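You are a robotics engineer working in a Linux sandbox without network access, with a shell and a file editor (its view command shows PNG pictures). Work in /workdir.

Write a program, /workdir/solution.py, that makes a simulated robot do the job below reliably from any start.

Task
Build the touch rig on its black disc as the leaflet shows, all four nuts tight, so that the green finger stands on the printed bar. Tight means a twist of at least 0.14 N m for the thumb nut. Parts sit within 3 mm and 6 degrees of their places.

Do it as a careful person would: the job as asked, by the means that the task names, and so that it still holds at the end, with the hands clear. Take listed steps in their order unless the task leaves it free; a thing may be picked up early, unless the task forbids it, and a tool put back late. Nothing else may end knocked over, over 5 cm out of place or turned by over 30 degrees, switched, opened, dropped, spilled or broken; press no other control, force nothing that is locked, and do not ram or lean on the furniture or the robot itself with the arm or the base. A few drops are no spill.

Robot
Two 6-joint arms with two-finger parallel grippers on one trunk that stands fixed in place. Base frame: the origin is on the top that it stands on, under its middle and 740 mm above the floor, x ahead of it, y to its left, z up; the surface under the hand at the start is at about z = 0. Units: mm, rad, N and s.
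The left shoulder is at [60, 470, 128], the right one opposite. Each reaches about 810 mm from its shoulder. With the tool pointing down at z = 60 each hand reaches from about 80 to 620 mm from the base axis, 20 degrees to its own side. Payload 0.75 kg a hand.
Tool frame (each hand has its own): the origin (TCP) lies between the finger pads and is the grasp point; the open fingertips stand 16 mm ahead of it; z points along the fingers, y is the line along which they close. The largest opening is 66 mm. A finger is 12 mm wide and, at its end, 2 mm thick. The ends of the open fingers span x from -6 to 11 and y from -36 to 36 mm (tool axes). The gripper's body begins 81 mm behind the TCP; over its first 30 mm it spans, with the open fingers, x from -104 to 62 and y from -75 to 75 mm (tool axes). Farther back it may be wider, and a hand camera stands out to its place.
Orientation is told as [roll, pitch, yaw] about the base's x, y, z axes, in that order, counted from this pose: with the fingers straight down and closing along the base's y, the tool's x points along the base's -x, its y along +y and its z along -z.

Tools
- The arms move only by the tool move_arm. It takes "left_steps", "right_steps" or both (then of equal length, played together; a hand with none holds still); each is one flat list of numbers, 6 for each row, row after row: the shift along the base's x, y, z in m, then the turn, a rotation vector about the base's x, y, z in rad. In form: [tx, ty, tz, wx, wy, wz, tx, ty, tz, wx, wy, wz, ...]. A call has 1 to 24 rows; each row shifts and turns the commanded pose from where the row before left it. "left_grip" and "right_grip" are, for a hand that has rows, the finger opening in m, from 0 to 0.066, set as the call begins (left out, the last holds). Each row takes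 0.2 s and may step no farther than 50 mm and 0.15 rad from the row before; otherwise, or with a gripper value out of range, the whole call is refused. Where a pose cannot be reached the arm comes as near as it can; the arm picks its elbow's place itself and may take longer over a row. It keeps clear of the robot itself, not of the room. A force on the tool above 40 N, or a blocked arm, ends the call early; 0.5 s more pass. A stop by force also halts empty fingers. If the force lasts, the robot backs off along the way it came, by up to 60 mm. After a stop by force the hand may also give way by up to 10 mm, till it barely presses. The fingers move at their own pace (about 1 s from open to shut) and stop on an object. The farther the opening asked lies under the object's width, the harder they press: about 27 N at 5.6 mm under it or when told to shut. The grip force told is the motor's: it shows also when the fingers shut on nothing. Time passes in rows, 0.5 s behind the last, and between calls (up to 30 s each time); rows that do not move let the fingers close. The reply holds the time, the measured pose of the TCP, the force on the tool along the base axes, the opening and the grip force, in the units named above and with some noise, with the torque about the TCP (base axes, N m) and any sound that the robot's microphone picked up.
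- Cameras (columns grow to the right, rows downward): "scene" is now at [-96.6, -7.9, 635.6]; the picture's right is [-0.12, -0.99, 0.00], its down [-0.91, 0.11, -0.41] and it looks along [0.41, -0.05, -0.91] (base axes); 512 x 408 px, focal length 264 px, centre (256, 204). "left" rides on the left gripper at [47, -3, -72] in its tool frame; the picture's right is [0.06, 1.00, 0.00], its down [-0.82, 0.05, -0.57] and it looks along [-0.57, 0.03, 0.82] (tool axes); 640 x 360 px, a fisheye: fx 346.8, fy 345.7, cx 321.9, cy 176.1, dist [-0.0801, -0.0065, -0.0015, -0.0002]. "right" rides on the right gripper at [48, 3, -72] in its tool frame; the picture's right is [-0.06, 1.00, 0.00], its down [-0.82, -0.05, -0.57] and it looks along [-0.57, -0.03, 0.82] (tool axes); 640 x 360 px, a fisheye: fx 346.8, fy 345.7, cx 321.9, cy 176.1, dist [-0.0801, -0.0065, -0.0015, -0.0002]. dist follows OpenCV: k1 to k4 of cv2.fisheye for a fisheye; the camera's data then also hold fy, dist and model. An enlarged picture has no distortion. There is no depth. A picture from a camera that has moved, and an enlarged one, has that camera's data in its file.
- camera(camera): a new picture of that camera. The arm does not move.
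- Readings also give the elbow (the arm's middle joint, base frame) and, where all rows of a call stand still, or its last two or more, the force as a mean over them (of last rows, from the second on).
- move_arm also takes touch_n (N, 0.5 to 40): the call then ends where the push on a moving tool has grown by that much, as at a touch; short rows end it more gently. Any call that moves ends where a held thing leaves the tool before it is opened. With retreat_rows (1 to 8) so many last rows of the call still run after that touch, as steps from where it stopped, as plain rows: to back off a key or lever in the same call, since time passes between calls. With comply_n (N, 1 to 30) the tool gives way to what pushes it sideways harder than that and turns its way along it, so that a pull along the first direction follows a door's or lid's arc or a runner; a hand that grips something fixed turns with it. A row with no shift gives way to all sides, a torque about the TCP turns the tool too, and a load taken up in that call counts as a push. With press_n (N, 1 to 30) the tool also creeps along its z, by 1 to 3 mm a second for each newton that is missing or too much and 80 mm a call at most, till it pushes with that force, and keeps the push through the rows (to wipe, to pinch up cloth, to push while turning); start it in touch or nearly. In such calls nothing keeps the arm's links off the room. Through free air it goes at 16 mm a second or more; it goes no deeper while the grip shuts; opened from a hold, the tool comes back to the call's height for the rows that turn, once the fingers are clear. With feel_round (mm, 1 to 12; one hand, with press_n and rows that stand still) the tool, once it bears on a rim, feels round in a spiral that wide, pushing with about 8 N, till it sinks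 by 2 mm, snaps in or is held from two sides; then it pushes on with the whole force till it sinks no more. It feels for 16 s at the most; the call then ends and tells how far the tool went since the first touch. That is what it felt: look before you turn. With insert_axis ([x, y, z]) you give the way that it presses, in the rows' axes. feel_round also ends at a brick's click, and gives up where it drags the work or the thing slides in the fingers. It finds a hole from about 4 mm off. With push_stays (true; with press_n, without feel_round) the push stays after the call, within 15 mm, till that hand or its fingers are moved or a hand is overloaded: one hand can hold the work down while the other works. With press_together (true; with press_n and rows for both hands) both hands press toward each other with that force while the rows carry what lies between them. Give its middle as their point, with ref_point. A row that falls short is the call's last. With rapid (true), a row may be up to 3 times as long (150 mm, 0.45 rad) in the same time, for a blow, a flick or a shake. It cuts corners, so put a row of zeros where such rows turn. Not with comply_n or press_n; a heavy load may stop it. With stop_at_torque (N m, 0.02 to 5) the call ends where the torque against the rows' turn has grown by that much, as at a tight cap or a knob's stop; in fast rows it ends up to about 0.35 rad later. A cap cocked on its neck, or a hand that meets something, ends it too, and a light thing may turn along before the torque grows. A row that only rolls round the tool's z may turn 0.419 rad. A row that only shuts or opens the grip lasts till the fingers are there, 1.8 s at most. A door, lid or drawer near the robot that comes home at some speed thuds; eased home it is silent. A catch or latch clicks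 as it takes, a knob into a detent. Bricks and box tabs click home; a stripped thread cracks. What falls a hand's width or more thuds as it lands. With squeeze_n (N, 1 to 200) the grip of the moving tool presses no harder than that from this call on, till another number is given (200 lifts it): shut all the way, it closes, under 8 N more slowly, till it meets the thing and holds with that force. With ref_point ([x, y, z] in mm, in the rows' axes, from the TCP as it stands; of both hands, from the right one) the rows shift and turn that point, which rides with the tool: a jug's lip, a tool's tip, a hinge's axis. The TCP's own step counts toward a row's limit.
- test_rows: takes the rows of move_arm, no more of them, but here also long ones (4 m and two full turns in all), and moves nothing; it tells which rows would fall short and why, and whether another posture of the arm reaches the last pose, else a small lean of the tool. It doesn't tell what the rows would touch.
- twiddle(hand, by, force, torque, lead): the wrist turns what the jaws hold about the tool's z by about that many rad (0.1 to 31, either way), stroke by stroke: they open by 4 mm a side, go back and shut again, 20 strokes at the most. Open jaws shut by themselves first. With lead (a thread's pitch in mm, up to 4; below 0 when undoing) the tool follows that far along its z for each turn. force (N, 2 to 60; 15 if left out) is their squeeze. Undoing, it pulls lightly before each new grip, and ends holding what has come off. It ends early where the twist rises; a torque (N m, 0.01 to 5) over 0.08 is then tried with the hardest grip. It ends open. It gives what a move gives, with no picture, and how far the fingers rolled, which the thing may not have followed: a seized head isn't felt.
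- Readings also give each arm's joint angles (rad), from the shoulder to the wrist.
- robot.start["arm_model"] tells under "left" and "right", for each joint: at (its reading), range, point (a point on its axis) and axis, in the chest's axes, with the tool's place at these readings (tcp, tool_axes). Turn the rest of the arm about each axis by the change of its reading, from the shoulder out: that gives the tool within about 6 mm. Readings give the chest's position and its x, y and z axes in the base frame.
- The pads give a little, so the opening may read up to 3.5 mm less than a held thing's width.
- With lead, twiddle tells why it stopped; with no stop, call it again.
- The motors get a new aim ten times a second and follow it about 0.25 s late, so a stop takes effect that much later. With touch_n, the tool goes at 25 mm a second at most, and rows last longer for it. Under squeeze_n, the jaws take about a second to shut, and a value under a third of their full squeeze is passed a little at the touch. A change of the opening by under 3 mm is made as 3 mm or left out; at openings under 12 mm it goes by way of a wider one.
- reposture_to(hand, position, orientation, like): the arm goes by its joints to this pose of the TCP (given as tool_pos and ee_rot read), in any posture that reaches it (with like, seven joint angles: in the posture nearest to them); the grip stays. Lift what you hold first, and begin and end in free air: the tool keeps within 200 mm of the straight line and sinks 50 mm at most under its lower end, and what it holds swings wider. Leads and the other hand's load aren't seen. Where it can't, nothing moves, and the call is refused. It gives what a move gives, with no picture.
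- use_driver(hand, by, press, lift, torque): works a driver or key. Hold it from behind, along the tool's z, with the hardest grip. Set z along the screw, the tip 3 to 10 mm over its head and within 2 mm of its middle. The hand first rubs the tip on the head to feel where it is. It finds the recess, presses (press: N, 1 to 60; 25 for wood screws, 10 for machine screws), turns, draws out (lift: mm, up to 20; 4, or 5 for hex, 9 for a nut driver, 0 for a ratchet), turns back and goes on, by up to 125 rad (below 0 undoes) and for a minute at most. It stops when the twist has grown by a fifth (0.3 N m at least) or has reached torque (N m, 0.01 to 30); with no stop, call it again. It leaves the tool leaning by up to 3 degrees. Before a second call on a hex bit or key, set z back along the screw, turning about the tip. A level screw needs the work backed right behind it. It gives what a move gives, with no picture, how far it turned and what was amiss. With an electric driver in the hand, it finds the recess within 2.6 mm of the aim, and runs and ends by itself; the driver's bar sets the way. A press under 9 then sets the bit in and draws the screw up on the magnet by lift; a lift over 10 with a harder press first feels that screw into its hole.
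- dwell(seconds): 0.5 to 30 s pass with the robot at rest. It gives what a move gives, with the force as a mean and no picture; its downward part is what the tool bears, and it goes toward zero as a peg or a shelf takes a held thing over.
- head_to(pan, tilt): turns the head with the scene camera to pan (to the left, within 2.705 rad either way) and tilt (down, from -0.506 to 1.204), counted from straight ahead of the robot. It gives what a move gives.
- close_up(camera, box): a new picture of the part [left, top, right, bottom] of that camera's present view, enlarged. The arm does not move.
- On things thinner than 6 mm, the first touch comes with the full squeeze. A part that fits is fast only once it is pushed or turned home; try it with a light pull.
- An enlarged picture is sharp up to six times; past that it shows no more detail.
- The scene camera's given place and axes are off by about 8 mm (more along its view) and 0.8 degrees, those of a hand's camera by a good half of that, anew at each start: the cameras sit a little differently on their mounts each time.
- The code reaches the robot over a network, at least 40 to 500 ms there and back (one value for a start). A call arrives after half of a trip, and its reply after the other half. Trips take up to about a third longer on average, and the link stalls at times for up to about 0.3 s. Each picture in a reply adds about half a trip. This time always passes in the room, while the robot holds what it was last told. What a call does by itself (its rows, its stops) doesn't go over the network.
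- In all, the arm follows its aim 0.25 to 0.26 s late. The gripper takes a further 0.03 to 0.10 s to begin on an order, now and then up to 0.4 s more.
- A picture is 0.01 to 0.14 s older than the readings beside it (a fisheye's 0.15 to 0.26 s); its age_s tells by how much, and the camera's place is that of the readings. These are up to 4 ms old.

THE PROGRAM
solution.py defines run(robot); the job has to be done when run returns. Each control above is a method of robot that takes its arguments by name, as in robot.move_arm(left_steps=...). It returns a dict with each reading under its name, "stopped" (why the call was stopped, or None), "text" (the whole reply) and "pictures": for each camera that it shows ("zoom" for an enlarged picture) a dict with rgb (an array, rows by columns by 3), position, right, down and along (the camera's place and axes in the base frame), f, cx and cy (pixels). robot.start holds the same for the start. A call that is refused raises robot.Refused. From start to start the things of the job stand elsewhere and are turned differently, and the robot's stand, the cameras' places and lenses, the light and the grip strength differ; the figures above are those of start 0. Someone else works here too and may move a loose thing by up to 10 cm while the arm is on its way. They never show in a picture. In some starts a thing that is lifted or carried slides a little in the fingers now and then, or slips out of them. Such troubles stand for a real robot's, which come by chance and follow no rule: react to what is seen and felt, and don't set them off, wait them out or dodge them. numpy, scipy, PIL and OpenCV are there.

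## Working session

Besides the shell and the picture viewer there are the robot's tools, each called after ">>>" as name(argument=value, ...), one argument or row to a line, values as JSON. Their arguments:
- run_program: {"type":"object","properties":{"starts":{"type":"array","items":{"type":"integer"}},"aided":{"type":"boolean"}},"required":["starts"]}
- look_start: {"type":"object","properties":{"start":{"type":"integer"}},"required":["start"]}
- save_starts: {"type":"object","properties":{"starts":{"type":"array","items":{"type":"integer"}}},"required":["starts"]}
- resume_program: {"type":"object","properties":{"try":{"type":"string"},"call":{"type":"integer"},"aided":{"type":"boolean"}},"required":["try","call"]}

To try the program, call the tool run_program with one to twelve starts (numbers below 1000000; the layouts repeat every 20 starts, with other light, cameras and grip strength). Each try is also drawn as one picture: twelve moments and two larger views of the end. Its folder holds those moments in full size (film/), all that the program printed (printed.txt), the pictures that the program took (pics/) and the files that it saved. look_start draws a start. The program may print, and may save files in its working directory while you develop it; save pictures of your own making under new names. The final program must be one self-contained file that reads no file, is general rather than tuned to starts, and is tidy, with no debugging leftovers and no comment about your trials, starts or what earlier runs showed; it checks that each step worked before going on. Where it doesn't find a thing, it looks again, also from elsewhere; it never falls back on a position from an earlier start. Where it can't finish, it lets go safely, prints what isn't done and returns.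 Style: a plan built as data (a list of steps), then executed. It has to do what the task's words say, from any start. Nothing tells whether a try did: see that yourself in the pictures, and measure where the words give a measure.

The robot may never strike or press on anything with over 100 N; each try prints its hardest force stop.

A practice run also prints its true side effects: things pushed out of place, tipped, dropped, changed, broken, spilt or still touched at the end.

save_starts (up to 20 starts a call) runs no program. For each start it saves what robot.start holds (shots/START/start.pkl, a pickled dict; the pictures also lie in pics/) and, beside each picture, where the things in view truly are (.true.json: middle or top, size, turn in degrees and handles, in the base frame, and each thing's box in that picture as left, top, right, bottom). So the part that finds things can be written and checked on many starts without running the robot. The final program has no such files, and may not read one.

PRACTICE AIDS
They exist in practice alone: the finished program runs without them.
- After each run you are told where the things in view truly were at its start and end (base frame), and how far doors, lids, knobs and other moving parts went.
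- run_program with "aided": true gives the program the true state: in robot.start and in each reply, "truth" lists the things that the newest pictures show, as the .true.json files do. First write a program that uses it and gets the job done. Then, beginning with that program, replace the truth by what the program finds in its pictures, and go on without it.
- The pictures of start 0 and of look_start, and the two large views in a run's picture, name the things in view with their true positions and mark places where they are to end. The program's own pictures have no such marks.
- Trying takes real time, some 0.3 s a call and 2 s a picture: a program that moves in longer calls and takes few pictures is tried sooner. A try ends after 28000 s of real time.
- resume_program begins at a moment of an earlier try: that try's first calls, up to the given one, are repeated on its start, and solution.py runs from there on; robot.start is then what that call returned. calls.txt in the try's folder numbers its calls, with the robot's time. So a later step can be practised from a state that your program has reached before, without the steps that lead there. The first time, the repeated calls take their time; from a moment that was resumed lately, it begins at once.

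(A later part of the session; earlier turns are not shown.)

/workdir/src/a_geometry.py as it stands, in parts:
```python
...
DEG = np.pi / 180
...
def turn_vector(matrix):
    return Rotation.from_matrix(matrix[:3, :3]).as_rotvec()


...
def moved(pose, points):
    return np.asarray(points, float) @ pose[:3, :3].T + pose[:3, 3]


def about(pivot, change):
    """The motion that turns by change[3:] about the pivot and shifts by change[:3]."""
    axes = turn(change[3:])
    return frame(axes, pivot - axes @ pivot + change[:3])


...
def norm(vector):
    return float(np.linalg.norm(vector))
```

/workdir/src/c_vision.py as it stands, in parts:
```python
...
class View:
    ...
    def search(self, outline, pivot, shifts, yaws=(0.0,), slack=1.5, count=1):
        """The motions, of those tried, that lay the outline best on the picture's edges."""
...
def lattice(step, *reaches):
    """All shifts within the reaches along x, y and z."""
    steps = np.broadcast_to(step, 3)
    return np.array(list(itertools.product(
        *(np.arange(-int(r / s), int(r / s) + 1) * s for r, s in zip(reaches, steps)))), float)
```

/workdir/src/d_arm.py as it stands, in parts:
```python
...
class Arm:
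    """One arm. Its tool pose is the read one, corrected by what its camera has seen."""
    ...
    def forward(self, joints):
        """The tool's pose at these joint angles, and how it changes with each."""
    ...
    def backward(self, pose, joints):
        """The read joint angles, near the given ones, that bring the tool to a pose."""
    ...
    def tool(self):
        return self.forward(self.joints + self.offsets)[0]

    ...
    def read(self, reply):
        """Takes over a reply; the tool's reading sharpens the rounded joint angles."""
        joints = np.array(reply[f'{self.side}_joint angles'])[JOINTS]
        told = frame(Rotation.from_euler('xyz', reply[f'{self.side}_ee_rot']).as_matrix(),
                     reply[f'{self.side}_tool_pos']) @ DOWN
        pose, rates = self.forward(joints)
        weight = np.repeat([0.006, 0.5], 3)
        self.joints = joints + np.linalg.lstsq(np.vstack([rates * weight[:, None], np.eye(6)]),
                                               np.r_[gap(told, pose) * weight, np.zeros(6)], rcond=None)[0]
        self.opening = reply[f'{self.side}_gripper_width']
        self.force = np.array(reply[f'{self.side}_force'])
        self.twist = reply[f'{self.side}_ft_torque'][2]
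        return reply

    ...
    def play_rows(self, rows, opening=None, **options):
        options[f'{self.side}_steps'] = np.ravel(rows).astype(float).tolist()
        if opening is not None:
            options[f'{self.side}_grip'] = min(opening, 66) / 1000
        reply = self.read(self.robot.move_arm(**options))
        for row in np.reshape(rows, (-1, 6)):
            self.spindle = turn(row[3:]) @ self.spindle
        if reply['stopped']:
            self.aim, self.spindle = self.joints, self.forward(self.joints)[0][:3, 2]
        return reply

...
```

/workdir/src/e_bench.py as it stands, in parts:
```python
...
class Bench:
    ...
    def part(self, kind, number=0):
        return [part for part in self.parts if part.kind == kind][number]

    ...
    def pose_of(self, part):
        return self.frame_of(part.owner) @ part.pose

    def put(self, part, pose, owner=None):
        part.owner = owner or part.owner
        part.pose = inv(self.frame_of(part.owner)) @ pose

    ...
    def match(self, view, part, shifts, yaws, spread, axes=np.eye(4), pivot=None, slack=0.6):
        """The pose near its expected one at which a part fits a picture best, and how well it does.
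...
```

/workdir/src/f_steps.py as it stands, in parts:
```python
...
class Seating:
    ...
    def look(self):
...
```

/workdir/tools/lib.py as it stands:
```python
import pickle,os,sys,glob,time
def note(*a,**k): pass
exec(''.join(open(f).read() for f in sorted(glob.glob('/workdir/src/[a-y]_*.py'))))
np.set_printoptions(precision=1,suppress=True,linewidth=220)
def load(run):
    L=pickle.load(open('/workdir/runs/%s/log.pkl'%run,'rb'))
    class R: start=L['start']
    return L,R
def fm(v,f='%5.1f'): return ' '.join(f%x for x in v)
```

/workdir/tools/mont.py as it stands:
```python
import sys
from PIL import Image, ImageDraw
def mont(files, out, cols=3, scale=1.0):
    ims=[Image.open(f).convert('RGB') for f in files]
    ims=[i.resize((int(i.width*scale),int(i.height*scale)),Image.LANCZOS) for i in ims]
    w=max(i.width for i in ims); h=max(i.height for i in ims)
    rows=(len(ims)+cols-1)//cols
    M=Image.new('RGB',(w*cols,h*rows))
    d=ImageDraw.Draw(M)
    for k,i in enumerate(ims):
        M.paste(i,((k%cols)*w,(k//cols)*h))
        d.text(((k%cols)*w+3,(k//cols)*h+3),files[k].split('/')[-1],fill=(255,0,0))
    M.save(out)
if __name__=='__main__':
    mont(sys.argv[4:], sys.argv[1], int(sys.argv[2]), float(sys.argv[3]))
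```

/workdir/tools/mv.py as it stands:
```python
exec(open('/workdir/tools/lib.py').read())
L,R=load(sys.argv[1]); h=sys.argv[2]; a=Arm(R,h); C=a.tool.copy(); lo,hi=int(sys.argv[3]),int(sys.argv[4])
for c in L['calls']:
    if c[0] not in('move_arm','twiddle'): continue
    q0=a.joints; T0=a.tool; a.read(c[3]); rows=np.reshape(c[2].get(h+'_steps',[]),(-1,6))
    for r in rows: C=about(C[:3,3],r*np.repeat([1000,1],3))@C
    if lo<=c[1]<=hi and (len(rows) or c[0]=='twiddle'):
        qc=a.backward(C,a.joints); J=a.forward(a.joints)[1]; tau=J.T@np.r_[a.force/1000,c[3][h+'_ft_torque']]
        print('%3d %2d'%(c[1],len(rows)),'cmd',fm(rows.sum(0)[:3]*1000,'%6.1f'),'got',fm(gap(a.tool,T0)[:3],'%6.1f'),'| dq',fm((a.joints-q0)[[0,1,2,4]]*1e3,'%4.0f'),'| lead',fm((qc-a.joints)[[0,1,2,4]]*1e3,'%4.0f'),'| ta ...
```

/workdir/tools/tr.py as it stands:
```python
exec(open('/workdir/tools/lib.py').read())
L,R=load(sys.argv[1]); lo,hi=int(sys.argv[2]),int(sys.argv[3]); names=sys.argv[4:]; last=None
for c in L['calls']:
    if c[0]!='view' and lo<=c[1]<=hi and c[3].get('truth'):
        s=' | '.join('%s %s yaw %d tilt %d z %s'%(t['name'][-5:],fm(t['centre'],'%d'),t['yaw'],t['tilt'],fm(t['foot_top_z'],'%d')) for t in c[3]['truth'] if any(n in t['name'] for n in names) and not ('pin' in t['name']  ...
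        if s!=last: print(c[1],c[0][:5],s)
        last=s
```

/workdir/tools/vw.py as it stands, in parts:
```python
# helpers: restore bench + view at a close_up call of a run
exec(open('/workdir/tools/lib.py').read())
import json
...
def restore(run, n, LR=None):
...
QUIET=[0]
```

View /tmp/m.png

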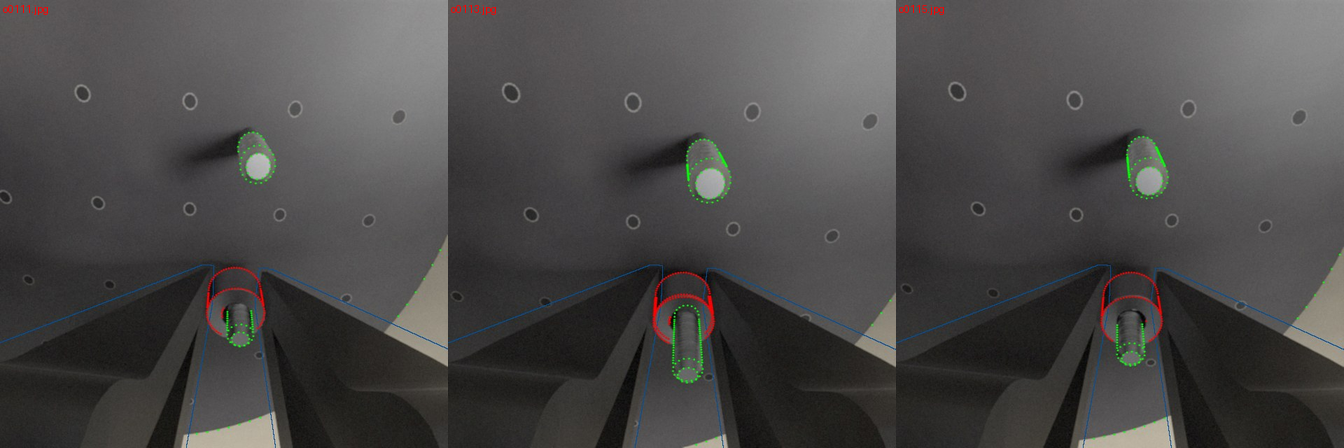

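```bash
cd /workdir && cat > tools/play.py <<'EOF'
exec(open('/workdir/tools/lib.py').read())
for run in sys.argv[1:]:
  L,R=load(run)
  for h in ('left','right'):
    a=Arm(R,h); C=a.tool.copy(); data=[]; seg=0
    for c in L['calls']:
        if c[0]!='move_arm': continue
        q0=a.joints; a.read(c[3]); rows=np.reshape(c[2].get(h+'_steps',[]),(-1,6))
        if not len(rows): continue
        for r in rows: C=about(C[:3,3],r*np.repeat([1000,1],3))@C
        if c[3]['stopped'] or 'press_n' in c[2]: C=a.tool.copy(); seg+=1; continue
        if len(rows)<=6:
            qc=a.backward(C,a.joints); J=a.forward(a.joints)[1]; tau=J.T@np.r_[a.force/1000,c[3][h+'_ft_torque']]
            data.append((seg,a.joints-q0,qc-a.joints,tau))
    out=[]
    for j in (0,1,2,3,4):
        d=[(s,np.sign(dq[j]),l[j],t[j]) for s,dq,l,t in data if abs(dq[j])>0.004]
        w=[(b[2]-a_[2])*b[1]/2*1e3 for a_,b in zip(d,d[1:]) if a_[0]==b[0] and a_[1]!=b[1]]
        tp=[x[3] for x in d if x[1]>0]; tm=[x[3] for x in d if x[1]<0]
        if w: out.append('j%d %4.1f±%3.1f tau %4.1f/%4.1f'%(j,np.median(w),(np.percentile(w,84)-np.percentile(w,16))/2,np.median(tp),np.median(tm)))
    if out: print(run[4:],h[0],' | '.join(out))
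EOF
python3 tools/play.py 027_start1 027_start4 027_start5 027_start6 027_start7 027_start13 020_start0 020_start2 015_start3; sed -n '/STEP 9/,$p' runs/027_start7/notes.txt | grep -v "look disc\|match" | cut -c1-170 | head -36
```

```text
start1 l j0  3.3±2.0 tau -0.3/ 0.3 | j1 18.0±10.8 tau -1.8/ 2.9 | j2  6.2±5.6 tau -2.3/ 2.3 | j3 -0.1±2.0 tau  0.0/-0.0 | j4  1.3±6.3 tau -0.1/-0.3
start1 r j0  2.7±3.5 tau -0.3/ 0.3 | j1 15.7±7.8 tau -1.3/ 2.4 | j2  6.1±5.5 tau -2.3/ 2.2 | j3  0.2±2.3 tau  0.0/ 0.0 | j4  2.2±3.7 tau -0.0/-0.4
start4 l j0  2.1±3.7 tau -0.3/ 0.4 | j1 13.1±10.4 tau -1.7/-1.7 | j2  2.6±3.1 tau -2.0/ 2.0 | j3  3.1±4.6 tau -0.0/-0.0 | j4  1.5±4.2 tau -0.1/-0.3
start5 l j0  1.7±1.8 tau -0.3/ 0.3 | j1 17.9±12.3 tau -1.4/ 2.3 | j2  5.4±3.7 tau -1.5/ 1.4 | j3  0.7±3.7 tau  0.1/-0.0 | j4  3.0±5.9 tau -0.6/ 0.0
start6 l j0  0.9±4.0 tau -0.4/ 0.3 | j1 17.6±9.1 tau -1.4/ 2.5 | j2  4.4±4.6 tau -1.7/ 1.4 | j3  0.8±3.4 tau  0.1/ 0.0 | j4  2.6±6.1 tau -0.4/-0.0
start6 r j0  0.6±4.1 tau -0.1/ 0.2 | j1 15.5±5.5 tau -1.4/ 2.5 | j2  6.9±5.3 tau -2.3/ 2.4 | j3 -0.1±1.8 tau -0.0/-0.1 | j4  2.0±3.9 tau  0.0/-0.4
start7 l j0  1.0±5.4 tau -0.0/ 0.2 | j1 18.8±9.5 tau -1.7/ 2.7 | j2  7.5±5.4 tau -2.4/ 2.5 | j3 -0.2±4.6 tau  0.0/ 0.0 | j4  2.4±6.9 tau  0.0/-0.4
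start7 r j0  2.5±0.0 tau -0.6/ 0.1 | j1 17.6±0.0 tau -2.0/ 3.1 | j2  7.9±0.0 tau -2.1/ 2.0 | j3  4.5±0.0 tau  0.1/-0.3 | j4  2.3±1.2 tau -0.2/-0.2
start13 l j0  2.5±2.6 tau -0.3/ 0.2 | j1 18.0±11.7 tau -1.6/ 3.2 | j2  4.9±3.4 tau -2.1/ 2.0 | j3 -0.2±4.0 tau -0.0/-0.0 | j4  1.4±7.0 tau -0.0/-0.2
start13 r j0  2.3±5.8 tau -0.1/ 0.1 | j1 16.9±8.4 tau -1.2/ 1.8 | j2  7.8±4.8 tau -2.2/ 2.2 | j3  0.0±5.9 tau -0.0/-0.1 | j4  4.0±6.5 tau -0.1/-0.1
start0 l j0  0.1±2.9 tau -0.2/ 0.1 | j1 16.5±6.4 tau -1.7/-1.0 | j2  8.8±5.4 tau -3.1/ 2.7 | j3  0.4±1.8 tau  0.0/-0.1 | j4  2.5±7.0 tau  0.4/-0.7
start0 r j0  1.6±4.7 tau -0.1/ 0.1 | j1  8.5±0.0 tau -1.9/-1.4 | j2  0.8±3.5 tau -1.8/ 3.4 | j3  1.3±8.1 tau  0.1/ 0.0 | j4 -11.0±2.6 tau  2.3/-0.2
start2 l j0  1.5±6.6 tau -0.3/-0.1 | j1 19.1±14.7 tau -1.4/ 2.9 | j2  4.8±3.0 tau -2.4/ 2.5 | j3  1.7±2.3 tau  0.1/-0.1 | j4  1.3±6.3 tau  0.1/-0.5
start2 r j0  0.3±5.3 tau -0.4/ 0.4 | j1  6.9±7.6 tau  0.2/-0.6 | j2  5.7±3.6 tau -2.1/ 4.0 | j3  6.8±9.3 tau  0.1/ 0.0 | j4 -5.4±7.6 tau  1.5/-0.0
start3 l j0 -0.9±4.7 tau -0.3/ 0.2 | j1 16.4±9.4 tau -1.5/ 2.9 | j2  6.5±6.3 tau -2.1/ 2.2 | j3  0.6±2.5 tau  0.1/-0.2 | j4  2.7±9.6 tau -0.2/-0.2
332 469s STEP 9 thumb nut cpu=30.63
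339 489s spindle error=[-6.3 -8.5] dq=[-3.0 5.0 -7.0 4.0 27.0]
340 489s nut up=2.52 miss=[0.82 -5.4 32.2] tilt=[1.09 -1.74]
347 495s nut up=5.74 miss=[-1.14 -0.31 -1.17] tilt=[-0.14 0.15]
352 503s stroke twists=[0.00 0.06] w=18.70 miss=[0.45 -0.53 -1.65]
355 508s spindle error=[-0.40 1.11] dq=[-0.00 -0.00 -0.00 2.00 -2.00]
356 508s nut up=4.79 miss=[0.27 1.27 -0.95] tilt=[-0.83 0.01]
360 515s stroke twists=[0.00 0.05] w=18.50 miss=[0.94 -0.96 -1.30]
363 520s spindle error=[-1.09 -0.53] dq=[-1.00 0.00 -1.00 1.00 3.0]
364 520s nut up=3.92 miss=[-1.09 0.48 -0.62] tilt=[-0.42 0.12]
368 526s stroke twists=[0.00 0.06] w=17.60 miss=[0.19 -0.59 -1.00]
371 531s spindle error=[0.83 -0.47] dq=[-1.00 0.00 -0.00 -2.00 -0.00]
372 531s nut up=3.17 miss=[0.91 -0.76 -0.40] tilt=[-0.26 0.18]
375 537s stroke twists=[0.00 0.06] w=17.60 miss=[-0.10 -0.95 -0.56]
378 542s spindle error=[0.67 -0.30] dq=[0.00 -0.00 -0.00 -2.00 -0.00]
379 542s nut up=2.24 miss=[0.41 0.92 -0.03] tilt=[-0.37 0.22]
382 548s stroke twists=[0.00 0.07] w=17.60 miss=[0.36 -0.25 -0.60]
385 553s spindle error=[-0.47 -0.70] dq=[-0.00 0.00 -1.00 -0.00 2.00]
386 553s nut up=1.32 miss=[-0.58 -0.31 -0.02] tilt=[0.05 -0.06]
388 558s stroke twists=[0.00 0.06] w=17.60 miss=[-0.37 -1.25 -0.55]
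391 563s spindle error=[0.86 1.98] dq=[1.00 0.00 -1.00 1.00 -6.0]
392 563s nut up=0.53 miss=[1.49 1.20 0.47] tilt=[-0.12 0.06]
403 577s stroke twists=[0.00 0.05 0.08 0.09 0.14 0.04 0.03 0.08 0.09 0.24] w=17.60 miss=[-0.27 -2.12 -0.52]
406 582s spindle error=[-0.89 -2.39] dq=[-0.00 -0.00 -1.00 -1.00 7.0]
407 582s nut up=-0.30 miss=[-0.09 -1.23 -0.43] tilt=[0.62 -0.24]
411 586s stroke twists=[0.00 -0.02 0.37 0.33] w=18.50 miss=[1.70 1.13 -0.29]
413 587s nut up=-0.18 miss=[1.41 0.97 0.17] tilt=[-0.27 0.16]
415 592s STEP 10 thumb nut cpu=37.91
418 598s spindle error=[-1.38 0.43] dq=[1.00 2.00 0.00 3.0 0.00]
419 598s TROUBLE the nut is not seen on its stud
422 604s TROUBLE the right arm stopped: out of reach
425 609s TROUBLE the right arm stopped: out of reach
427 611s FAILED Traceback (most recent call last):
  File "solution.py", line 1369, in run
    do_step(bench, step)
    ~~~~~~~^^^^^^^^^^^^^
```

```bash
cd /workdir && grep -E "^(340|419) " runs/027_start7/notes.txt | cut -c1-150; sed -n '/STEP 19/,/STEP 20/p' runs/027_start13/notes.txt | cut -c1-140 | head -24; python3 tools/mont.py /tmp/m.png 3 0.7 runs/027_start7/o0340.jpg runs/027_start7/o0419.jpg $(ls runs/027_start13/o082*.jpg | tail -1); python3 tools/mv.py 027_start13 right 822 836
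```

```text
340 489s look disc support=0.75 n=1 d=[2.36 1.85 -0.92] r=[-0.07 0.48 -4.1] sd=[0.24 0.27 0.18]
340 489s match thumb nut support=0.54 d=[-0.03 0.05 -2.49] r=[-0.00 -0.00 0.00]
340 489s nut up=2.52 miss=[0.82 -5.4 32.2] tilt=[1.09 -1.74]
419 598s look disc support=0.91 n=1 d=[-0.25 -0.22 0.26] r=[-0.34 -0.19 -4.4] sd=[0.10 0.11 0.07]
419 598s match thumb nut support=0.45 d=[-0.03 0.03 -0.30] r=[-0.00 -0.00 -0.00]
419 598s TROUBLE the nut is not seen on its stud
823 1293s STEP 19 locating pin cpu=61.82
827 1302s look tray B support=0.86 n=1 d=[0.10 0.92 0.89] r=[-0.14 0.50 -0.10] sd=[0.07 0.07 0.10]
827 1302s match locating pin support=1.00 d=[-0.05 0.16 0.00] r=[-0.15 -0.05 -0.00]
833 1311s grip opening=14.00 off=[0.13 0.35 1.97] yaw=90.00 lean=-22.00
833 1311s TROUBLE the fingers missed the locating pin
838 1322s look disc support=0.96 n=1 d=[-0.75 0.06 -0.77] r=[0.13 -0.37 -0.14] sd=[0.15 0.26 0.16]
840 1328s look tray B support=0.89 n=1 d=[-0.60 1.61 1.59] r=[-0.29 0.00 0.14] sd=[0.29 0.44 0.22]
844 1335s look tray B support=0.86 n=1 d=[-0.03 -1.54 0.77] r=[0.51 0.45 -0.23] sd=[0.06 0.11 0.16]
844 1335s match locating pin support=1.00 d=[0.02 -0.01 0.00] r=[0.03 0.02 -0.00]
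849 1343s grip opening=13.90 off=[0.35 0.22 0.63] yaw=90.00 lean=-22.00
849 1343s TROUBLE the fingers missed the locating pin
854 1354s look disc support=0.95 n=1 d=[-1.32 1.08 -3.8] r=[-0.34 -0.33 -0.14] sd=[0.15 0.26 0.16]
856 1360s look tray B support=0.90 n=1 d=[-0.42 1.57 2.01] r=[-0.22 -0.04 0.01] sd=[0.29 0.43 0.22]
860 1367s look tray B support=0.86 n=1 d=[-0.04 -1.54 -0.05] r=[0.65 0.44 -0.05] sd=[0.06 0.13 0.17]
860 1367s match locating pin support=1.00 d=[0.01 -0.01 0.00] r=[0.03 0.01 -0.00]
865 1375s grip opening=10.70 off=[0.33 -0.30 0.53] yaw=90.00 lean=-22.00
866 1375s match locating pin support=0.98 d=[0.41 -0.09 0.04] r=[-0.00 0.03 -0.00]
866 1375s held at=[-4.1 -0.50 32.8] up=[21.5 0.06 -53.1]
870 1384s look disc support=0.91 n=1 d=[-0.28 0.72 -2.35] r=[-0.10 0.10 -0.07] sd=[0.16 0.14 0.29]
870 1384s match printed bar support=0.95 d=[0.02 -0.01 -0.00] r=[0.00 -0.00 0.19]
870 1384s match locating pin support=1.00 d=[-0.04 0.01 0.05] r=[0.03 -0.99 0.00]
870 1384s seen d=[0.90 -0.21 30.4] r=[0.18 -0.03 -0.44] F=[2.00 3.7 5.5]
873 1387s look disc support=0.88 n=1 d=[-0.06 -0.39 -0.44] r=[0.04 0.11 0.04] sd=[0.13 0.14 0.23]
873 1387s match printed bar support=0.89 d=[0.08 -0.71 -0.00] r=[-0.00 0.00 -0.06]
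822  5 cmd    1.2    3.3   42.7 got    0.8    1.7   21.3 | dq   -0   -2  -67   70 | lead   -4  -17  -41   19 | tau   0.0   3.5   2.4   0.1
824 24 cmd    2.4 -339.9   -2.6 got    3.7 -334.5   20.7 | dq -262 -796 1124   29 | lead   17   -3   12  -14 | tau   0.0  -0.2  -3.4  -2.3
825  7 cmd   -0.1   -0.2  -53.8 got   -1.0   -2.6  -47.1 | dq    0   78   98 -166 | lead   17   34    4  -24 | tau  -0.0  -1.0  -1.6   0.4
828  5 cmd   -1.8   -0.1  -23.4 got   -1.0    0.5  -24.6 | dq   15   44   48 -102 | lead   25   28    7  -23 | tau   0.0  -0.9  -1.5   0.3
829  2 cmd    0.4    0.1   -4.3 got    0.2   -0.0   -3.7 | dq   13    6   10  -18 | lead   22   28    8  -27 | tau  -0.1  -1.0  -1.7   0.2
830  3 cmd   -0.0   -0.2  -11.0 got   -0.4    0.6  -10.8 | dq    3   20   20  -49 | lead   19   34    5  -23 | tau   0.0  -1.0  -1.6   0.2
831  2 cmd    0.8   -0.6   -3.0 got   -0.2   -1.2   -3.9 | dq   -0   15    3   -7 | lead   15   30    3  -25 | tau   0.2  -0.9  -0.5   0.8
832  1 cmd    0.7    0.6   -0.3 got    1.0    0.4   -0.7 | dq    0    1    1   -7 | lead   15   29    2  -23 | tau   0.1  -0.5  -0.6   0.5
833  1 cmd    0.0    0.0    0.0 got   -0.2    0.1   -0.4 | dq   -2    0    1   -2 | lead   17   28    2  -21 | tau   0.2  -1.4  -2.4  -0.0
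834  1 cmd    0.0    0.0    0.0 got    0.7   -0.5   -0.0 | dq    0   -0    1   -1 | lead   16   29    1  -20 | tau   0.0  -0.4  -0.3   0.1
835  8 cmd    2.3    4.8   68.2 got    1.2    1.2   60.3 | dq   -2 -138  -95  218 | lead   19   -0   -7  -12 | tau   0.1   1.3   1.3  -0.9
836 24 cmd   30.4  275.7   63.3 got   31.2  276.8   64.6 | dq  149  587 -1082  187 | lead   -1   19  -30   13 | tau  -0.2   2.3   5.7   3.4
```

View /tmp/m.png

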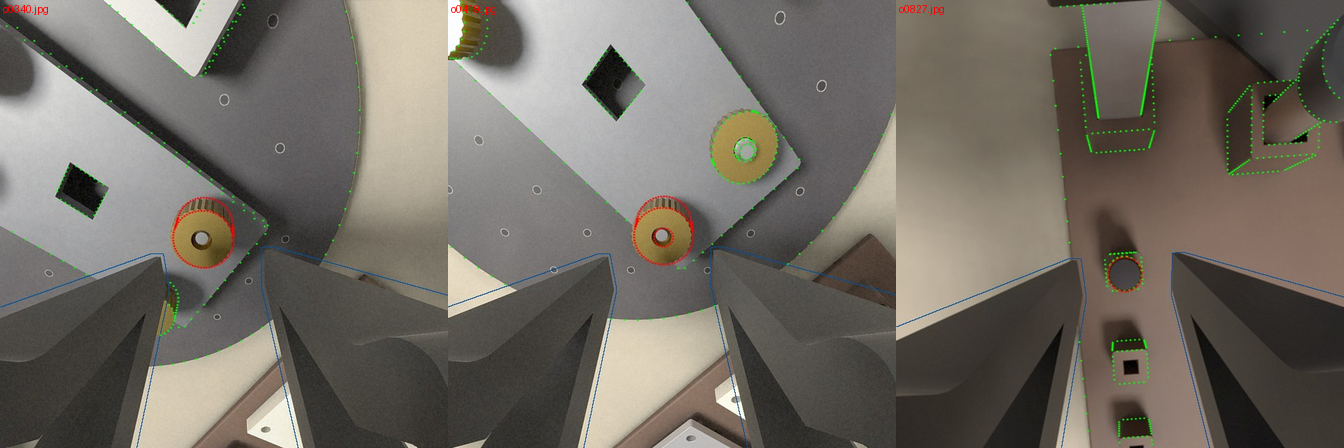

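```bash
cd /workdir && cat > tools/sm.py <<'EOF'
import sys,re,glob
for d in sorted(sum((glob.glob('/workdir/runs/%s*'%a) for a in sys.argv[1:]),[])):
    steps=[];
    for l in open(d+'/notes.txt'):
        m=re.match(r'(\d+) (\d+)s (.*)',l)
        if not m: continue
        n,t,r=int(m[1]),int(m[2]),m[3]
        if r.startswith('STEP'): steps.append(dict(i=r.split()[1],n0=n,n=n,f='',low=1))
        if not steps: continue
        s=steps[-1]; s['n']=n
        for k,c in (('felt','F'),('aligned','a'),('stirred','S'),('TROUBLE','T'),('stroke','|'),('LOST','L')):
            if r.startswith(k): s['f']+=c
        m=re.match(r'look .* support=([\d.]+) n=(\d)',r)
        if m: s['low']=min(s['low'],float(m[1]))
    print(d.split('/')[-1],' '.join('%s:%d%s%s'%(s['i'],s['n']-s['n0'],s['f'].replace('a','',1) if '|' not in s['f'] else '|%d'%s['f'].count('|')+s['f'].replace('|',''),'(%.2f)'%s['low'] if s['low']<0.66 else '') for s in steps))
EOF
python3 tools/sm.py 027; for s in 1 6 13; do echo start $s; grep -E "stroke.* 0\.[1-4][0-9]\] " runs/027_start$s/notes.txt | cut -c1-150 | sed 's/ w=.*//'; grep -E "PLACED (coll|fing|test)|righted" runs/027_start$s/notes.txt | cut -c1-120;  python3 tools/tr.py 027_start$s 900 1200 "test finger" "finger arm" disc| tail -1; done
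```

```text
027_start1 0:40 1:47aaF 2:30 3:65aaa 4:46aaa 5:22 6:36aaF 7:41aFa(0.65) 8:47aaa 9:83|8 10:74|8 11:61|7 12:73|7 13:44aaa 14:37a 15:36aa 16:35a 17:27 18:50aS(0.55) 19:25 20:73aaaFaaaa 21:19 22:41aaa 23:55aaa
027_start13 0:39 1:32 2:31 3:49aa 4:29a 5:30aF 6:31a 7:36aF 8:35aF 9:78|8 10:78|8 11:101|8 12:87|8 13:32a 14:27 15:19 16:28 17:24 18:24 19:58TT 20:33F 21:22 22:35aF 23:37
027_start4 0:42a 1:37 2:260FaaFaaaaaFTaaaFaaFaaaaFTaFaaaFaaaaaFT
027_start5 0:34 1:28F 2:35a 3:38 4:41aF 5:27TTT(0.23)
027_start6 0:45a 1:44aF 2:41a 3:27 4:26 5:25 6:23 7:26F(0.61) 8:31a 9:73|8 10:93|8 11:96|8 12:73|8 13:39a 14:48aa 15:19 16:37aa 17:34aa 18:31a 19:32a 20:39aF 21:20 22:31F 23:40a
027_start7 0:43 1:35aaF 2:30 3:37aF 4:31 5:28a 6:39aaF 7:34aaF 8:50aaaF 9:81|8 10:12TTT
start 1
460 662s stroke twists=[0.00 0.00 0.03 0.10 0.14 0.14 0.27 0.30]
536 776s stroke twists=[0.00 0.03 0.11 0.08 0.13 0.27 0.34]
599 882s stroke twists=[0.00 -0.01 0.09 0.12 0.07 0.03 0.17 0.17 0.25 0.33]
674 993s stroke twists=[0.00 0.04 0.04 0.05 0.01 0.03 0.03 0.11 0.08 0.36 0.36]
1005 1468s PLACED collared post d=[0.36 -0.24 0.00] r=[1.34 -0.51 0.31] seen=True
1065 1556s PLACED finger arm d=[-2.23 0.05 -1.10] r=[0.39 -2.94 0.01] seen=True
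1117 1628s righted d=[-0.14 0.21 2.42] r=[-0.04 0.21 0.02] F=[-4.5 -12.2 0.00]
1120 1631s PLACED test finger d=[-0.12 -0.03 -7.6] r=[0.14 -2.21 -0.00] seen=True
1118 move_  disc 173 -18 23 yaw -86 tilt 0 z 0 46 | r arm 203 -14 112 yaw -86 tilt 3 z 99 125 | inger 170 -16 114 yaw -85 tilt 5 z 80 148
start 6
352 588s stroke twists=[0.00 0.02 0.05 0.07 0.15]
364 605s stroke twists=[0.00 0.04 0.33 0.15 0.19 -0.05 0.32 0.32]
407 677s stroke twists=[0.00 0.10]
417 693s stroke twists=[0.00 0.13]
450 740s stroke twists=[0.00 0.04 -0.01 0.00 0.07 0.04 0.33]
459 754s stroke twists=[0.00 -0.07 0.36 0.33]
538 886s stroke twists=[0.00 0.00 0.09 0.09 0.07 0.12]
557 912s stroke twists=[0.00 -0.02 0.27 0.23 0.16 0.07 0.31 0.40]
623 1024s stroke twists=[0.00 0.01 0.06 0.00 0.04 0.03 0.07 0.19]
632 1037s stroke twists=[0.00 0.02 0.12 -0.01 0.32 0.44]
915 1486s PLACED collared post d=[0.15 0.10 -0.00] r=[-0.01 -0.15 -0.91] seen=True
966 1588s PLACED finger arm d=[-1.80 0.00 -1.81] r=[0.74 -3.1 1.08] seen=True
1003 1647s righted d=[0.54 -0.04 1.78] r=[-0.32 -0.02 0.04] F=[-2.70 -10.4 -1.60]
1006 1650s PLACED test finger d=[-0.13 0.16 -0.38] r=[-1.09 -2.27 0.00] seen=True
1004 move_  disc 204 -28 23 yaw -95 tilt 0 z 0 46 | r arm 235 -30 112 yaw -95 tilt 3 z 99 125 | inger 201 -27 114 yaw -95 tilt 4 z 80 148
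start 13
355 559s stroke twists=[0.00 0.10]
382 604s stroke twists=[0.00 0.05 0.07 0.09 0.10 0.04 0.10 0.03 0.11 0.03 0.24]
393 621s stroke twists=[0.00 0.03 0.20 0.14 0.17 0.14 0.21 0.41]
426 674s stroke twists=[0.00 0.11]
466 738s stroke twists=[0.00 0.06 -0.01 -0.03 0.10 0.12 0.01 0.01 0.03 0.07 0.13 0.13 0.06 0.08 0.20]
473 749s stroke twists=[0.00 0.01 0.32 0.25]
576 908s stroke twists=[0.00 -0.05 0.15 0.05 0.21 0.25 0.33]
665 1047s stroke twists=[0.00 -0.01 0.07 0.08 0.19 0.18 0.03 0.22 0.28 0.21 0.13 0.22 0.04 0.27 0.31]
914 1463s PLACED collared post d=[-0.17 0.19 -0.01] r=[0.36 -0.12 -0.06] seen=True
971 1571s PLACED finger arm d=[-1.43 0.13 -1.88] r=[-0.04 -2.88 0.12] seen=True
1005 1623s righted d=[-0.58 -0.27 2.16] r=[0.20 0.13 -0.07] F=[-5.5 -18.0 -5.9]
1008 1626s PLACED test finger d=[-0.22 0.02 -0.27] r=[0.19 0.05 0.00] seen=True
1006 move_  disc 194 -22 23 yaw -91 tilt 0 z 0 46 | r arm 225 -22 112 yaw -91 tilt 3 z 99 125 | inger 192 -21 114 yaw -91 tilt 1 z 81 147
```

```bash
cd /workdir && cat > tools/tw.py <<'EOF'
exec(open('/workdir/tools/lib.py').read())
L,R=load(sys.argv[1]); h=sys.argv[2]; a=Arm(R,h); lo,hi=int(sys.argv[3]),int(sys.argv[4]); lead=0
for c in L['calls']:
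    if c[0]!='move_arm': continue
    w0=a.wound; a.read(c[3]); rows=np.reshape(c[2].get(h+'_steps',[]),(-1,6))
    if lo<=c[1]<=hi and len(rows):
        cmd=rows.sum(0)[3:]@a.tool[:3,2]; lead+=cmd-(a.wound-w0)
        nut=min((t for t in c[3].get('truth') or [] if 'nut' in t['name']),key=lambda t:norm(np.array(t['centre'][:2])-a.tool[:2,3]),default=None)
        print(c[1],'cmd %6.3f got %6.3f lead %4.0f'%(cmd,a.wound-w0,lead*1e3),'tq %5.2f'%-(np.array(c[3][h+'_ft_torque'])@a.tool[:3,2]),'w',a.opening,'gf',c[3][h+'_grip_force'],'F',fm(a.force),nut and nut['yaw'],(c[3]['stopped'] or '')[:30],[v for k,v in c[3].items() if 'mean t' in k])
EOF
python3 tools/tw.py 027_start6 right 346 365;  python3 tools/tw.py 027_start13 left 650 666
```

```text
347 cmd  0.001 got -0.009 lead   10 tq -0.00 w 27.4 gf 0.0 F   0.7   0.5  -0.4 -98.0  []
348 cmd  0.000 got  0.000 lead   10 tq  0.03 w 17.4 gf 32.9 F  -0.2   0.3  -0.5 -98.0  []
349 cmd  4.276 got  4.266 lead   19 tq  0.06 w 17.4 gf 32.9 F  -0.9   0.4   0.0 -98.0  []
350 cmd  0.350 got  0.361 lead    8 tq  0.05 w 17.4 gf 33.1 F  -0.8  -2.4   0.5 -98.0  []
351 cmd  0.350 got  0.346 lead   12 tq  0.08 w 17.4 gf 33.2 F  -0.8  -2.5   0.1 -98.0  []
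352 cmd  0.350 got  0.344 lead   18 tq  0.14 w 17.4 gf 33.0 F  -1.1  -1.9  -0.1 -98.0  []
353 cmd  0.000 got  0.003 lead   15 tq  0.07 w 28.6 gf 0.1 F  -1.6  -3.5  -2.7 -98.0  []
354 cmd -2.651 got -2.628 lead   -8 tq -0.03 w 28.6 gf 0.0 F   0.1   1.0  -0.9 -98.0  []
355 cmd -2.675 got -2.680 lead   -4 tq -0.04 w 28.6 gf 0.0 F   2.2   4.5  -0.9 -98.0  []
357 cmd  0.001 got -0.005 lead    2 tq  0.02 w 28.6 gf 0.0 F   0.6  -0.6  -2.3 -98.0  []
358 cmd  0.000 got -0.000 lead    2 tq  0.01 w 18.5 gf 32.4 F  -1.8  -4.8  -1.0 -98.0  []
359 cmd  0.350 got  0.323 lead   29 tq  0.34 w 18.5 gf 32.8 F   2.4   4.4  -0.2 -98.0  []
360 cmd  0.120 got  0.131 lead   18 tq  0.17 w 18.8 gf 33.4 F   2.2   3.6  -0.1 -98.0  []
361 cmd  0.120 got  0.122 lead   16 tq  0.18 w 18.8 gf 33.3 F  -0.8   0.0   0.5 -98.0  []
362 cmd  0.120 got  0.131 lead    5 tq -0.03 w 18.5 gf 32.8 F   1.5   3.0  -0.7 -98.0  []
363 cmd  0.350 got  0.321 lead   34 tq  0.36 w 17.9 gf 32.4 F   2.1   4.9   0.8 -98.0  []
364 cmd  0.120 got  0.122 lead   32 tq  0.34 w 18.2 gf 32.9 F   1.1   5.9   0.3 -98.0  []
365 cmd  0.000 got  0.027 lead    5 tq  0.06 w 28.3 gf 0.1 F   1.5   4.3  -0.6 -98.0  []
650 cmd  0.000 got -0.001 lead    1 tq  0.00 w 27.7 gf 0.0 F   1.1  -3.2  -1.4 -113.0  []
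651 cmd -0.000 got -0.000 lead    1 tq  0.04 w 27.7 gf 0.0 F   0.1  -2.2  -1.1 -113.0  []
652 cmd  0.000 got -0.000 lead    1 tq  0.00 w 18.5 gf 24.0 F   0.2   2.5  -0.2 -113.0  []
653 cmd  0.350 got  0.340 lead   11 tq  0.07 w 18.5 gf 23.9 F   0.1  -2.2   0.3 -133.0  []
654 cmd  0.350 got  0.345 lead   16 tq  0.08 w 18.5 gf 23.3 F   1.0  -0.8  -0.6 -154.0  []
655 cmd  0.350 got  0.349 lead   17 tq  0.19 w 18.9 gf 24.0 F  -0.6   1.9   0.2 -167.0  []
656 cmd  0.120 got  0.119 lead   17 tq  0.18 w 19.0 gf 24.2 F   1.0  -0.7   0.5 -167.0  []
657 cmd  0.120 got  0.129 lead    9 tq  0.02 w 18.9 gf 24.5 F   1.3  -2.4   0.9 -167.0  []
658 cmd  0.350 got  0.339 lead   20 tq  0.23 w 17.8 gf 23.9 F  -0.1   1.9   0.0 -169.0  []
659 cmd  0.120 got  0.115 lead   25 tq  0.29 w 18.1 gf 23.8 F  -1.4   1.9   0.2 -172.0  []
660 cmd  0.120 got  0.128 lead   17 tq  0.21 w 18.7 gf 24.8 F  -0.4  -2.4  -0.8 -172.0  []
661 cmd  0.120 got  0.123 lead   14 tq  0.13 w 18.9 gf 24.0 F  -0.8   0.2   0.2 -173.0  []
662 cmd  0.120 got  0.116 lead   18 tq  0.21 w 18.9 gf 24.3 F   0.3  -3.9   0.2 -173.0  []
663 cmd  0.120 got  0.129 lead    9 tq  0.05 w 18.5 gf 24.0 F  -0.6   3.4   0.1 -173.0  []
664 cmd  0.350 got  0.331 lead   27 tq  0.28 w 17.9 gf 23.8 F  -0.6   3.3  -0.5 -173.0  []
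665 cmd  0.120 got  0.119 lead   28 tq  0.30 w 18.5 gf 23.5 F   0.2  -3.9   3.5 -173.0  []
666 cmd  0.000 got  0.018 lead   11 tq -0.06 w 28.5 gf 0.1 F   0.3  -1.0  -0.1 -174.0  []
```

```bash
cd /workdir && cat > tools/fin.py <<'EOF'
exec(open('/workdir/tools/vw.py').read())
ims=[]
for run in sys.argv[1:]:
    LR=load(run); n=[c[1] for c in LR[0]['calls'] if c[0]=='close_up' and c[2]['camera']=='right'][-1]
    b,c,pic=restore(run,n,LR); a=b.arms['right']; f=b.part('test finger'); g=b.part('finger arm'); po=b.part('collared post')
    QUIET[0]=1
    keep=b.parts; held=b.bodies
    def bodies(owner,pose=None,but=None):
        if owner=='right': return [(p.model,b.pose_of(p)) for p in (g,po)]
        return [x for x in held(owner,pose,but) if x[0] is not g.model and x[0] is not po.model]
    b.bodies=bodies; v=b.look(a,'disc',but=f); b.bodies=held
    out=run[4:]
    for p,z in ((g,10),(f,33)):
        pose,s=b.match(v,p,lattice((0.5,0.5,1),3,3,8),[0],[3,3,2,0.05,0.05,0.05]); b.put(p,pose)
        out+=' | %s %.2f mid %s r %s'%(p.kind,s,moved(p.pose,(0,0,z)),turn_vector(p.pose)/DEG)
    print(out,'hole top',moved(g.pose,(-33,0,19.7)),'head',moved(f.pose,(0,0,64.5)),'bar',b.part('printed bar').pose[:2,3])
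    ims.append(pic['rgb'][...,::-1])
cv2.imwrite('/tmp/m.png',cv2.resize(np.hstack(ims),None,fx=0.6,fy=0.6,interpolation=cv2.INTER_AREA))
EOF
python3 tools/fin.py 026_start2 027_start1 027_start6 027_start13; python3 - <<'EOF'
import pickle,glob
for d in sorted(glob.glob('/workdir/runs/027*')):
    L=pickle.load(open(d+'/log.pkl','rb'))
    print(d[-8:],[(c[1],k,v) for c in L['calls'] if c[0]!='view' for k,v in c[3].items() if 'sound' in k or 'hear' in k][:8])
EOF
```

```text
start2 | finger arm 0.88 mid [ 31.    0.3 110.6] r [-0.  -3.2 -0.1] | test finger 0.90 mid [ -2.5   0.4 112.6] r [ 0.2 -5.  -0.1] hole top [ -2.5   0.3 118.5] head [ -5.2   0.4 144. ] bar [ 0.8 -1.1]
start1 | finger arm 0.87 mid [ 29.8  -0.6 111.6] r [ 0.7 -4.2 -0.2] | test finger 0.98 mid [ -3.8  -1.5 114. ] r [ 2.9 -4.7 -0.1] hole top [ -3.8  -0.6 118.8] head [ -6.4  -3.1 145.3] bar [ 1.5 -0.5]
start6 | finger arm 0.90 mid [ 31.8   1.  108.8] r [-0.4 -4.5 -0.3] | test finger 0.89 mid [ -2.9   0.9 112.9] r [-0.3 -3.6 -0.1] hole top [ -1.9   1.3 115.9] head [ -4.9   1.1 144.4] bar [ 0.9 -0.5]
start13 | finger arm 0.89 mid [ 30.7   0.2 110.9] r [ 0.2 -3.4 -0.2] | test finger 0.90 mid [ -2.1   0.3 113.1] r [ 0.3 -0.7 -0. ] hole top [ -2.8   0.2 118.6] head [ -2.5   0.1 144.6] bar [-0.3 -0.9]
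7_start1 []
_start13 []
7_start4 []
7_start5 []
7_start6 []
7_start7 []
```

View /tmp/m.png

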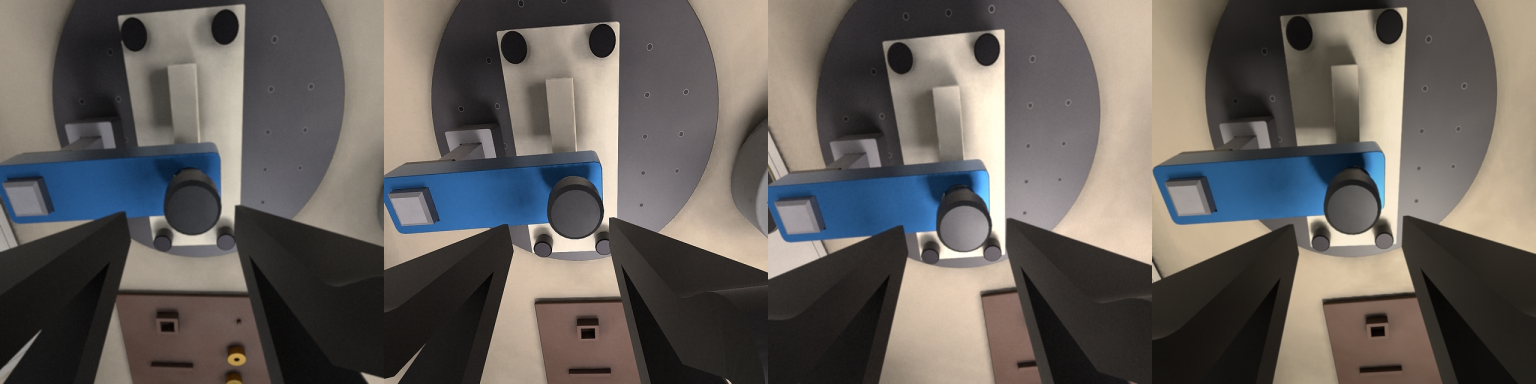

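```bash
cd /workdir && cat > tools/drift.py <<'EOF'
import sys,re,glob,numpy as np
np.set_printoptions(precision=2,suppress=True,linewidth=200)
D={}
for d in sorted(sum((glob.glob('/workdir/runs/%s*'%a) for a in sys.argv[1:]),[])):
    prev=None
    for l in open(d+'/notes.txt'):
        m=re.match(r'(\d+) (\d+)s (\w+) (.*)',l)
        if not m: continue
        if m[3]=='STEP': kind=' '.join(m[4].split()[1:-1])
        if m[3] in('aligned','push'):
            v=np.array(re.search(r'd=\[(.*?)\]',l)[1].split(),float); r=np.array(re.search(r' r=\[(.*?)\]',l)[1].split(),float); v=np.r_[v,r]
            if m[3]=='aligned': k=0; v0=v
            else:
                k+=1
                if k<=3: D.setdefault((kind,k),[]).append(v-v0*[0,0,1,0,0,0])
for (kind,k),v in D.items(): print('%-14s'%kind,k,len(v),np.mean(v,0)[:5],np.std(v,0)[:3])
EOF
python3 tools/drift.py 027; python3 tools/mv.py 027_start4 left 97 110
```

```text
spacer         1 37 [ 0.11  0.17 -3.82 -0.19 -0.05] [0.38 0.51 2.21]
spacer         2 37 [ 0.16  0.06 -6.88 -0.29 -0.09] [0.36 0.54 4.36]
spacer         3 35 [ 0.2  -0.19 -9.92 -0.36 -0.11] [0.34 0.62 5.96]
lower plate    1 5 [-0.05  0.05 -4.82 -0.11 -0.05] [0.28 0.63 2.28]
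lower plate    2 5 [  0.05   0.14 -10.64  -0.31  -0.13] [0.27 0.98 4.49]
lower plate    3 5 [  0.2   -0.17 -14.16  -0.31  -0.1 ] [0.29 0.71 6.44]
thumb nut      1 17 [ 0.17 -0.59 -3.45 -0.12 -0.06] [0.23 0.87 1.99]
thumb nut      2 16 [ 0.15 -0.77 -5.81 -0.3  -0.13] [0.27 1.11 3.89]
thumb nut      3 13 [ 0.21 -0.63 -8.24 -0.35 -0.18] [0.49 1.24 4.37]
load cell      1 3 [ 0.05  0.39 -2.73 -0.12 -0.04] [0.32 1.24 1.09]
load cell      2 3 [ 0.36  0.6  -4.73 -0.23 -0.11] [0.57 0.98 1.62]
load cell      3 3 [ 0.33  0.03 -8.25 -0.27 -0.13] [0.35 0.2  2.18]
upper plate    1 3 [-0.08  0.4  -3.3   0.41 -0.06] [0.26 0.39 1.64]
upper plate    2 3 [ 0.07  0.91 -5.33  0.62 -0.15] [0.06 0.29 2.  ]
upper plate    3 2 [ 0.04  0.6  -5.79  0.46 -0.05] [0.04 0.14 0.91]
locating pin   1 12 [ 0.14 -0.28 -4.84 -0.03  0.  ] [0.56 0.91 1.4 ]
collared post  1 4 [-0.08  0.16 -4.75  0.22 -0.09] [0.3  0.94 1.45]
collared post  2 4 [ 0.    0.6  -6.93  0.33 -0.1 ] [0.17 1.21 2.99]
collared post  3 4 [ 0.21  0.81 -8.57  0.46 -0.15] [0.25 1.23 3.39]
finger arm     1 3 [-0.06 -0.46 -6.13  0.26 -0.13] [0.59 0.61 0.77]
finger arm     2 3 [ -0.04  -0.94 -12.97   0.43  -0.11] [0.38 0.86 2.27]
finger arm     3 3 [  0.36  -0.17 -15.87   0.71  -0.31] [1.04 0.96 0.53]
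test finger    1 3 [-2.31 -0.89 -5.33  0.11 -0.05] [0.14 0.78 1.27]
test finger    2 3 [ -1.9   -0.95 -10.9    0.16  -0.06] [0.32 0.8  2.46]
test finger    3 3 [ -1.85  -1.32 -16.6    0.15  -0.05] [0.38 0.64 3.75]
locating pin   2 4 [ 0.1   0.29 -4.7   0.15 -0.04] [0.39 0.16 0.39]
locating pin   3 2 [ 0.32  0.14 -6.45  0.04  0.04] [0.27 0.35 1.35]
 97  3 cmd    2.5   -0.9   -5.8 got    1.7   -1.3   -5.8 | dq   -3    6   10  -25 | lead   -8   32  -24   10 | tau   0.2  -2.4  -1.9  -0.1
 99  3 cmd   -0.0   -0.2   -5.4 got    0.7   -0.0   -4.6 | dq   -1    5    7  -13 | lead   -6   31  -20    4 | tau  -0.3  -2.4  -2.0  -0.3
100  2 cmd    0.3   -0.0   -2.2 got    0.3   -0.4   -3.1 | dq   -0    5    2   -7 | lead   -7   26  -16    0 | tau   0.4  -2.5  -2.0  -0.2
101  3 cmd    0.2   -1.0   -4.8 got    0.5   -0.5   -4.7 | dq   -0    0   16  -28 | lead   -6   31  -22    7 | tau   0.0  -2.2  -1.9  -0.2
102  3 cmd    0.2   -0.1   -4.7 got   -0.0    0.2   -5.2 | dq   -0    4   13  -20 | lead   -6   31  -24    8 | tau   0.2  -1.8  -0.6   0.6
103  3 cmd    0.3   -1.2   -3.8 got    0.3   -0.2   -3.2 | dq   -1    7   -0   -4 | lead   -5   32  -24    2 | tau  -0.2  -1.7  -0.3   0.8
104  3 cmd    0.0   -0.2   -3.2 got    0.1    0.1   -4.0 | dq   -1    6    5   -9 | lead   -4   33  -29    7 | tau   0.3  -1.2   0.2   0.9
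105  3 cmd   -0.0   -1.3   -2.7 got   -0.2    0.1   -2.3 | dq    0    0    8  -12 | lead   -4   38  -36    9 | tau   0.3  -2.6  -0.9   0.7
106  3 cmd    0.2   -1.3   -1.1 got    0.3   -0.1   -3.0 | dq    0    6    0   -4 | lead   -4   32  -33    1 | tau   0.2  -1.5   1.9   2.3
107  3 cmd   -0.2   -0.2   -3.1 got   -0.0   -0.2   -1.2 | dq    0    3   -0   -1 | lead   -3   36  -32   -2 | tau  -0.5  -3.2   0.1   1.8
108  1 cmd    0.0    0.0   -3.0 got    0.1    0.1   -1.7 | dq   -0    1    4   -7 | lead   -3   39  -33   -2 | tau  -0.1  -6.0  -2.6   1.0
109  3 cmd   -0.1   -0.1    0.1 got    0.0   -0.1   -0.1 | dq    0   -0    1   -1 | lead   -3   38  -33   -2 | tau  -0.1  -5.1  -2.0   1.1
110  1 cmd    0.0    0.0   -3.0 got   -0.0    0.0   -0.7 | dq    0    0    2   -3 | lead   -3   42  -32   -6 | tau   0.2  -5.9  -2.3   1.2
```

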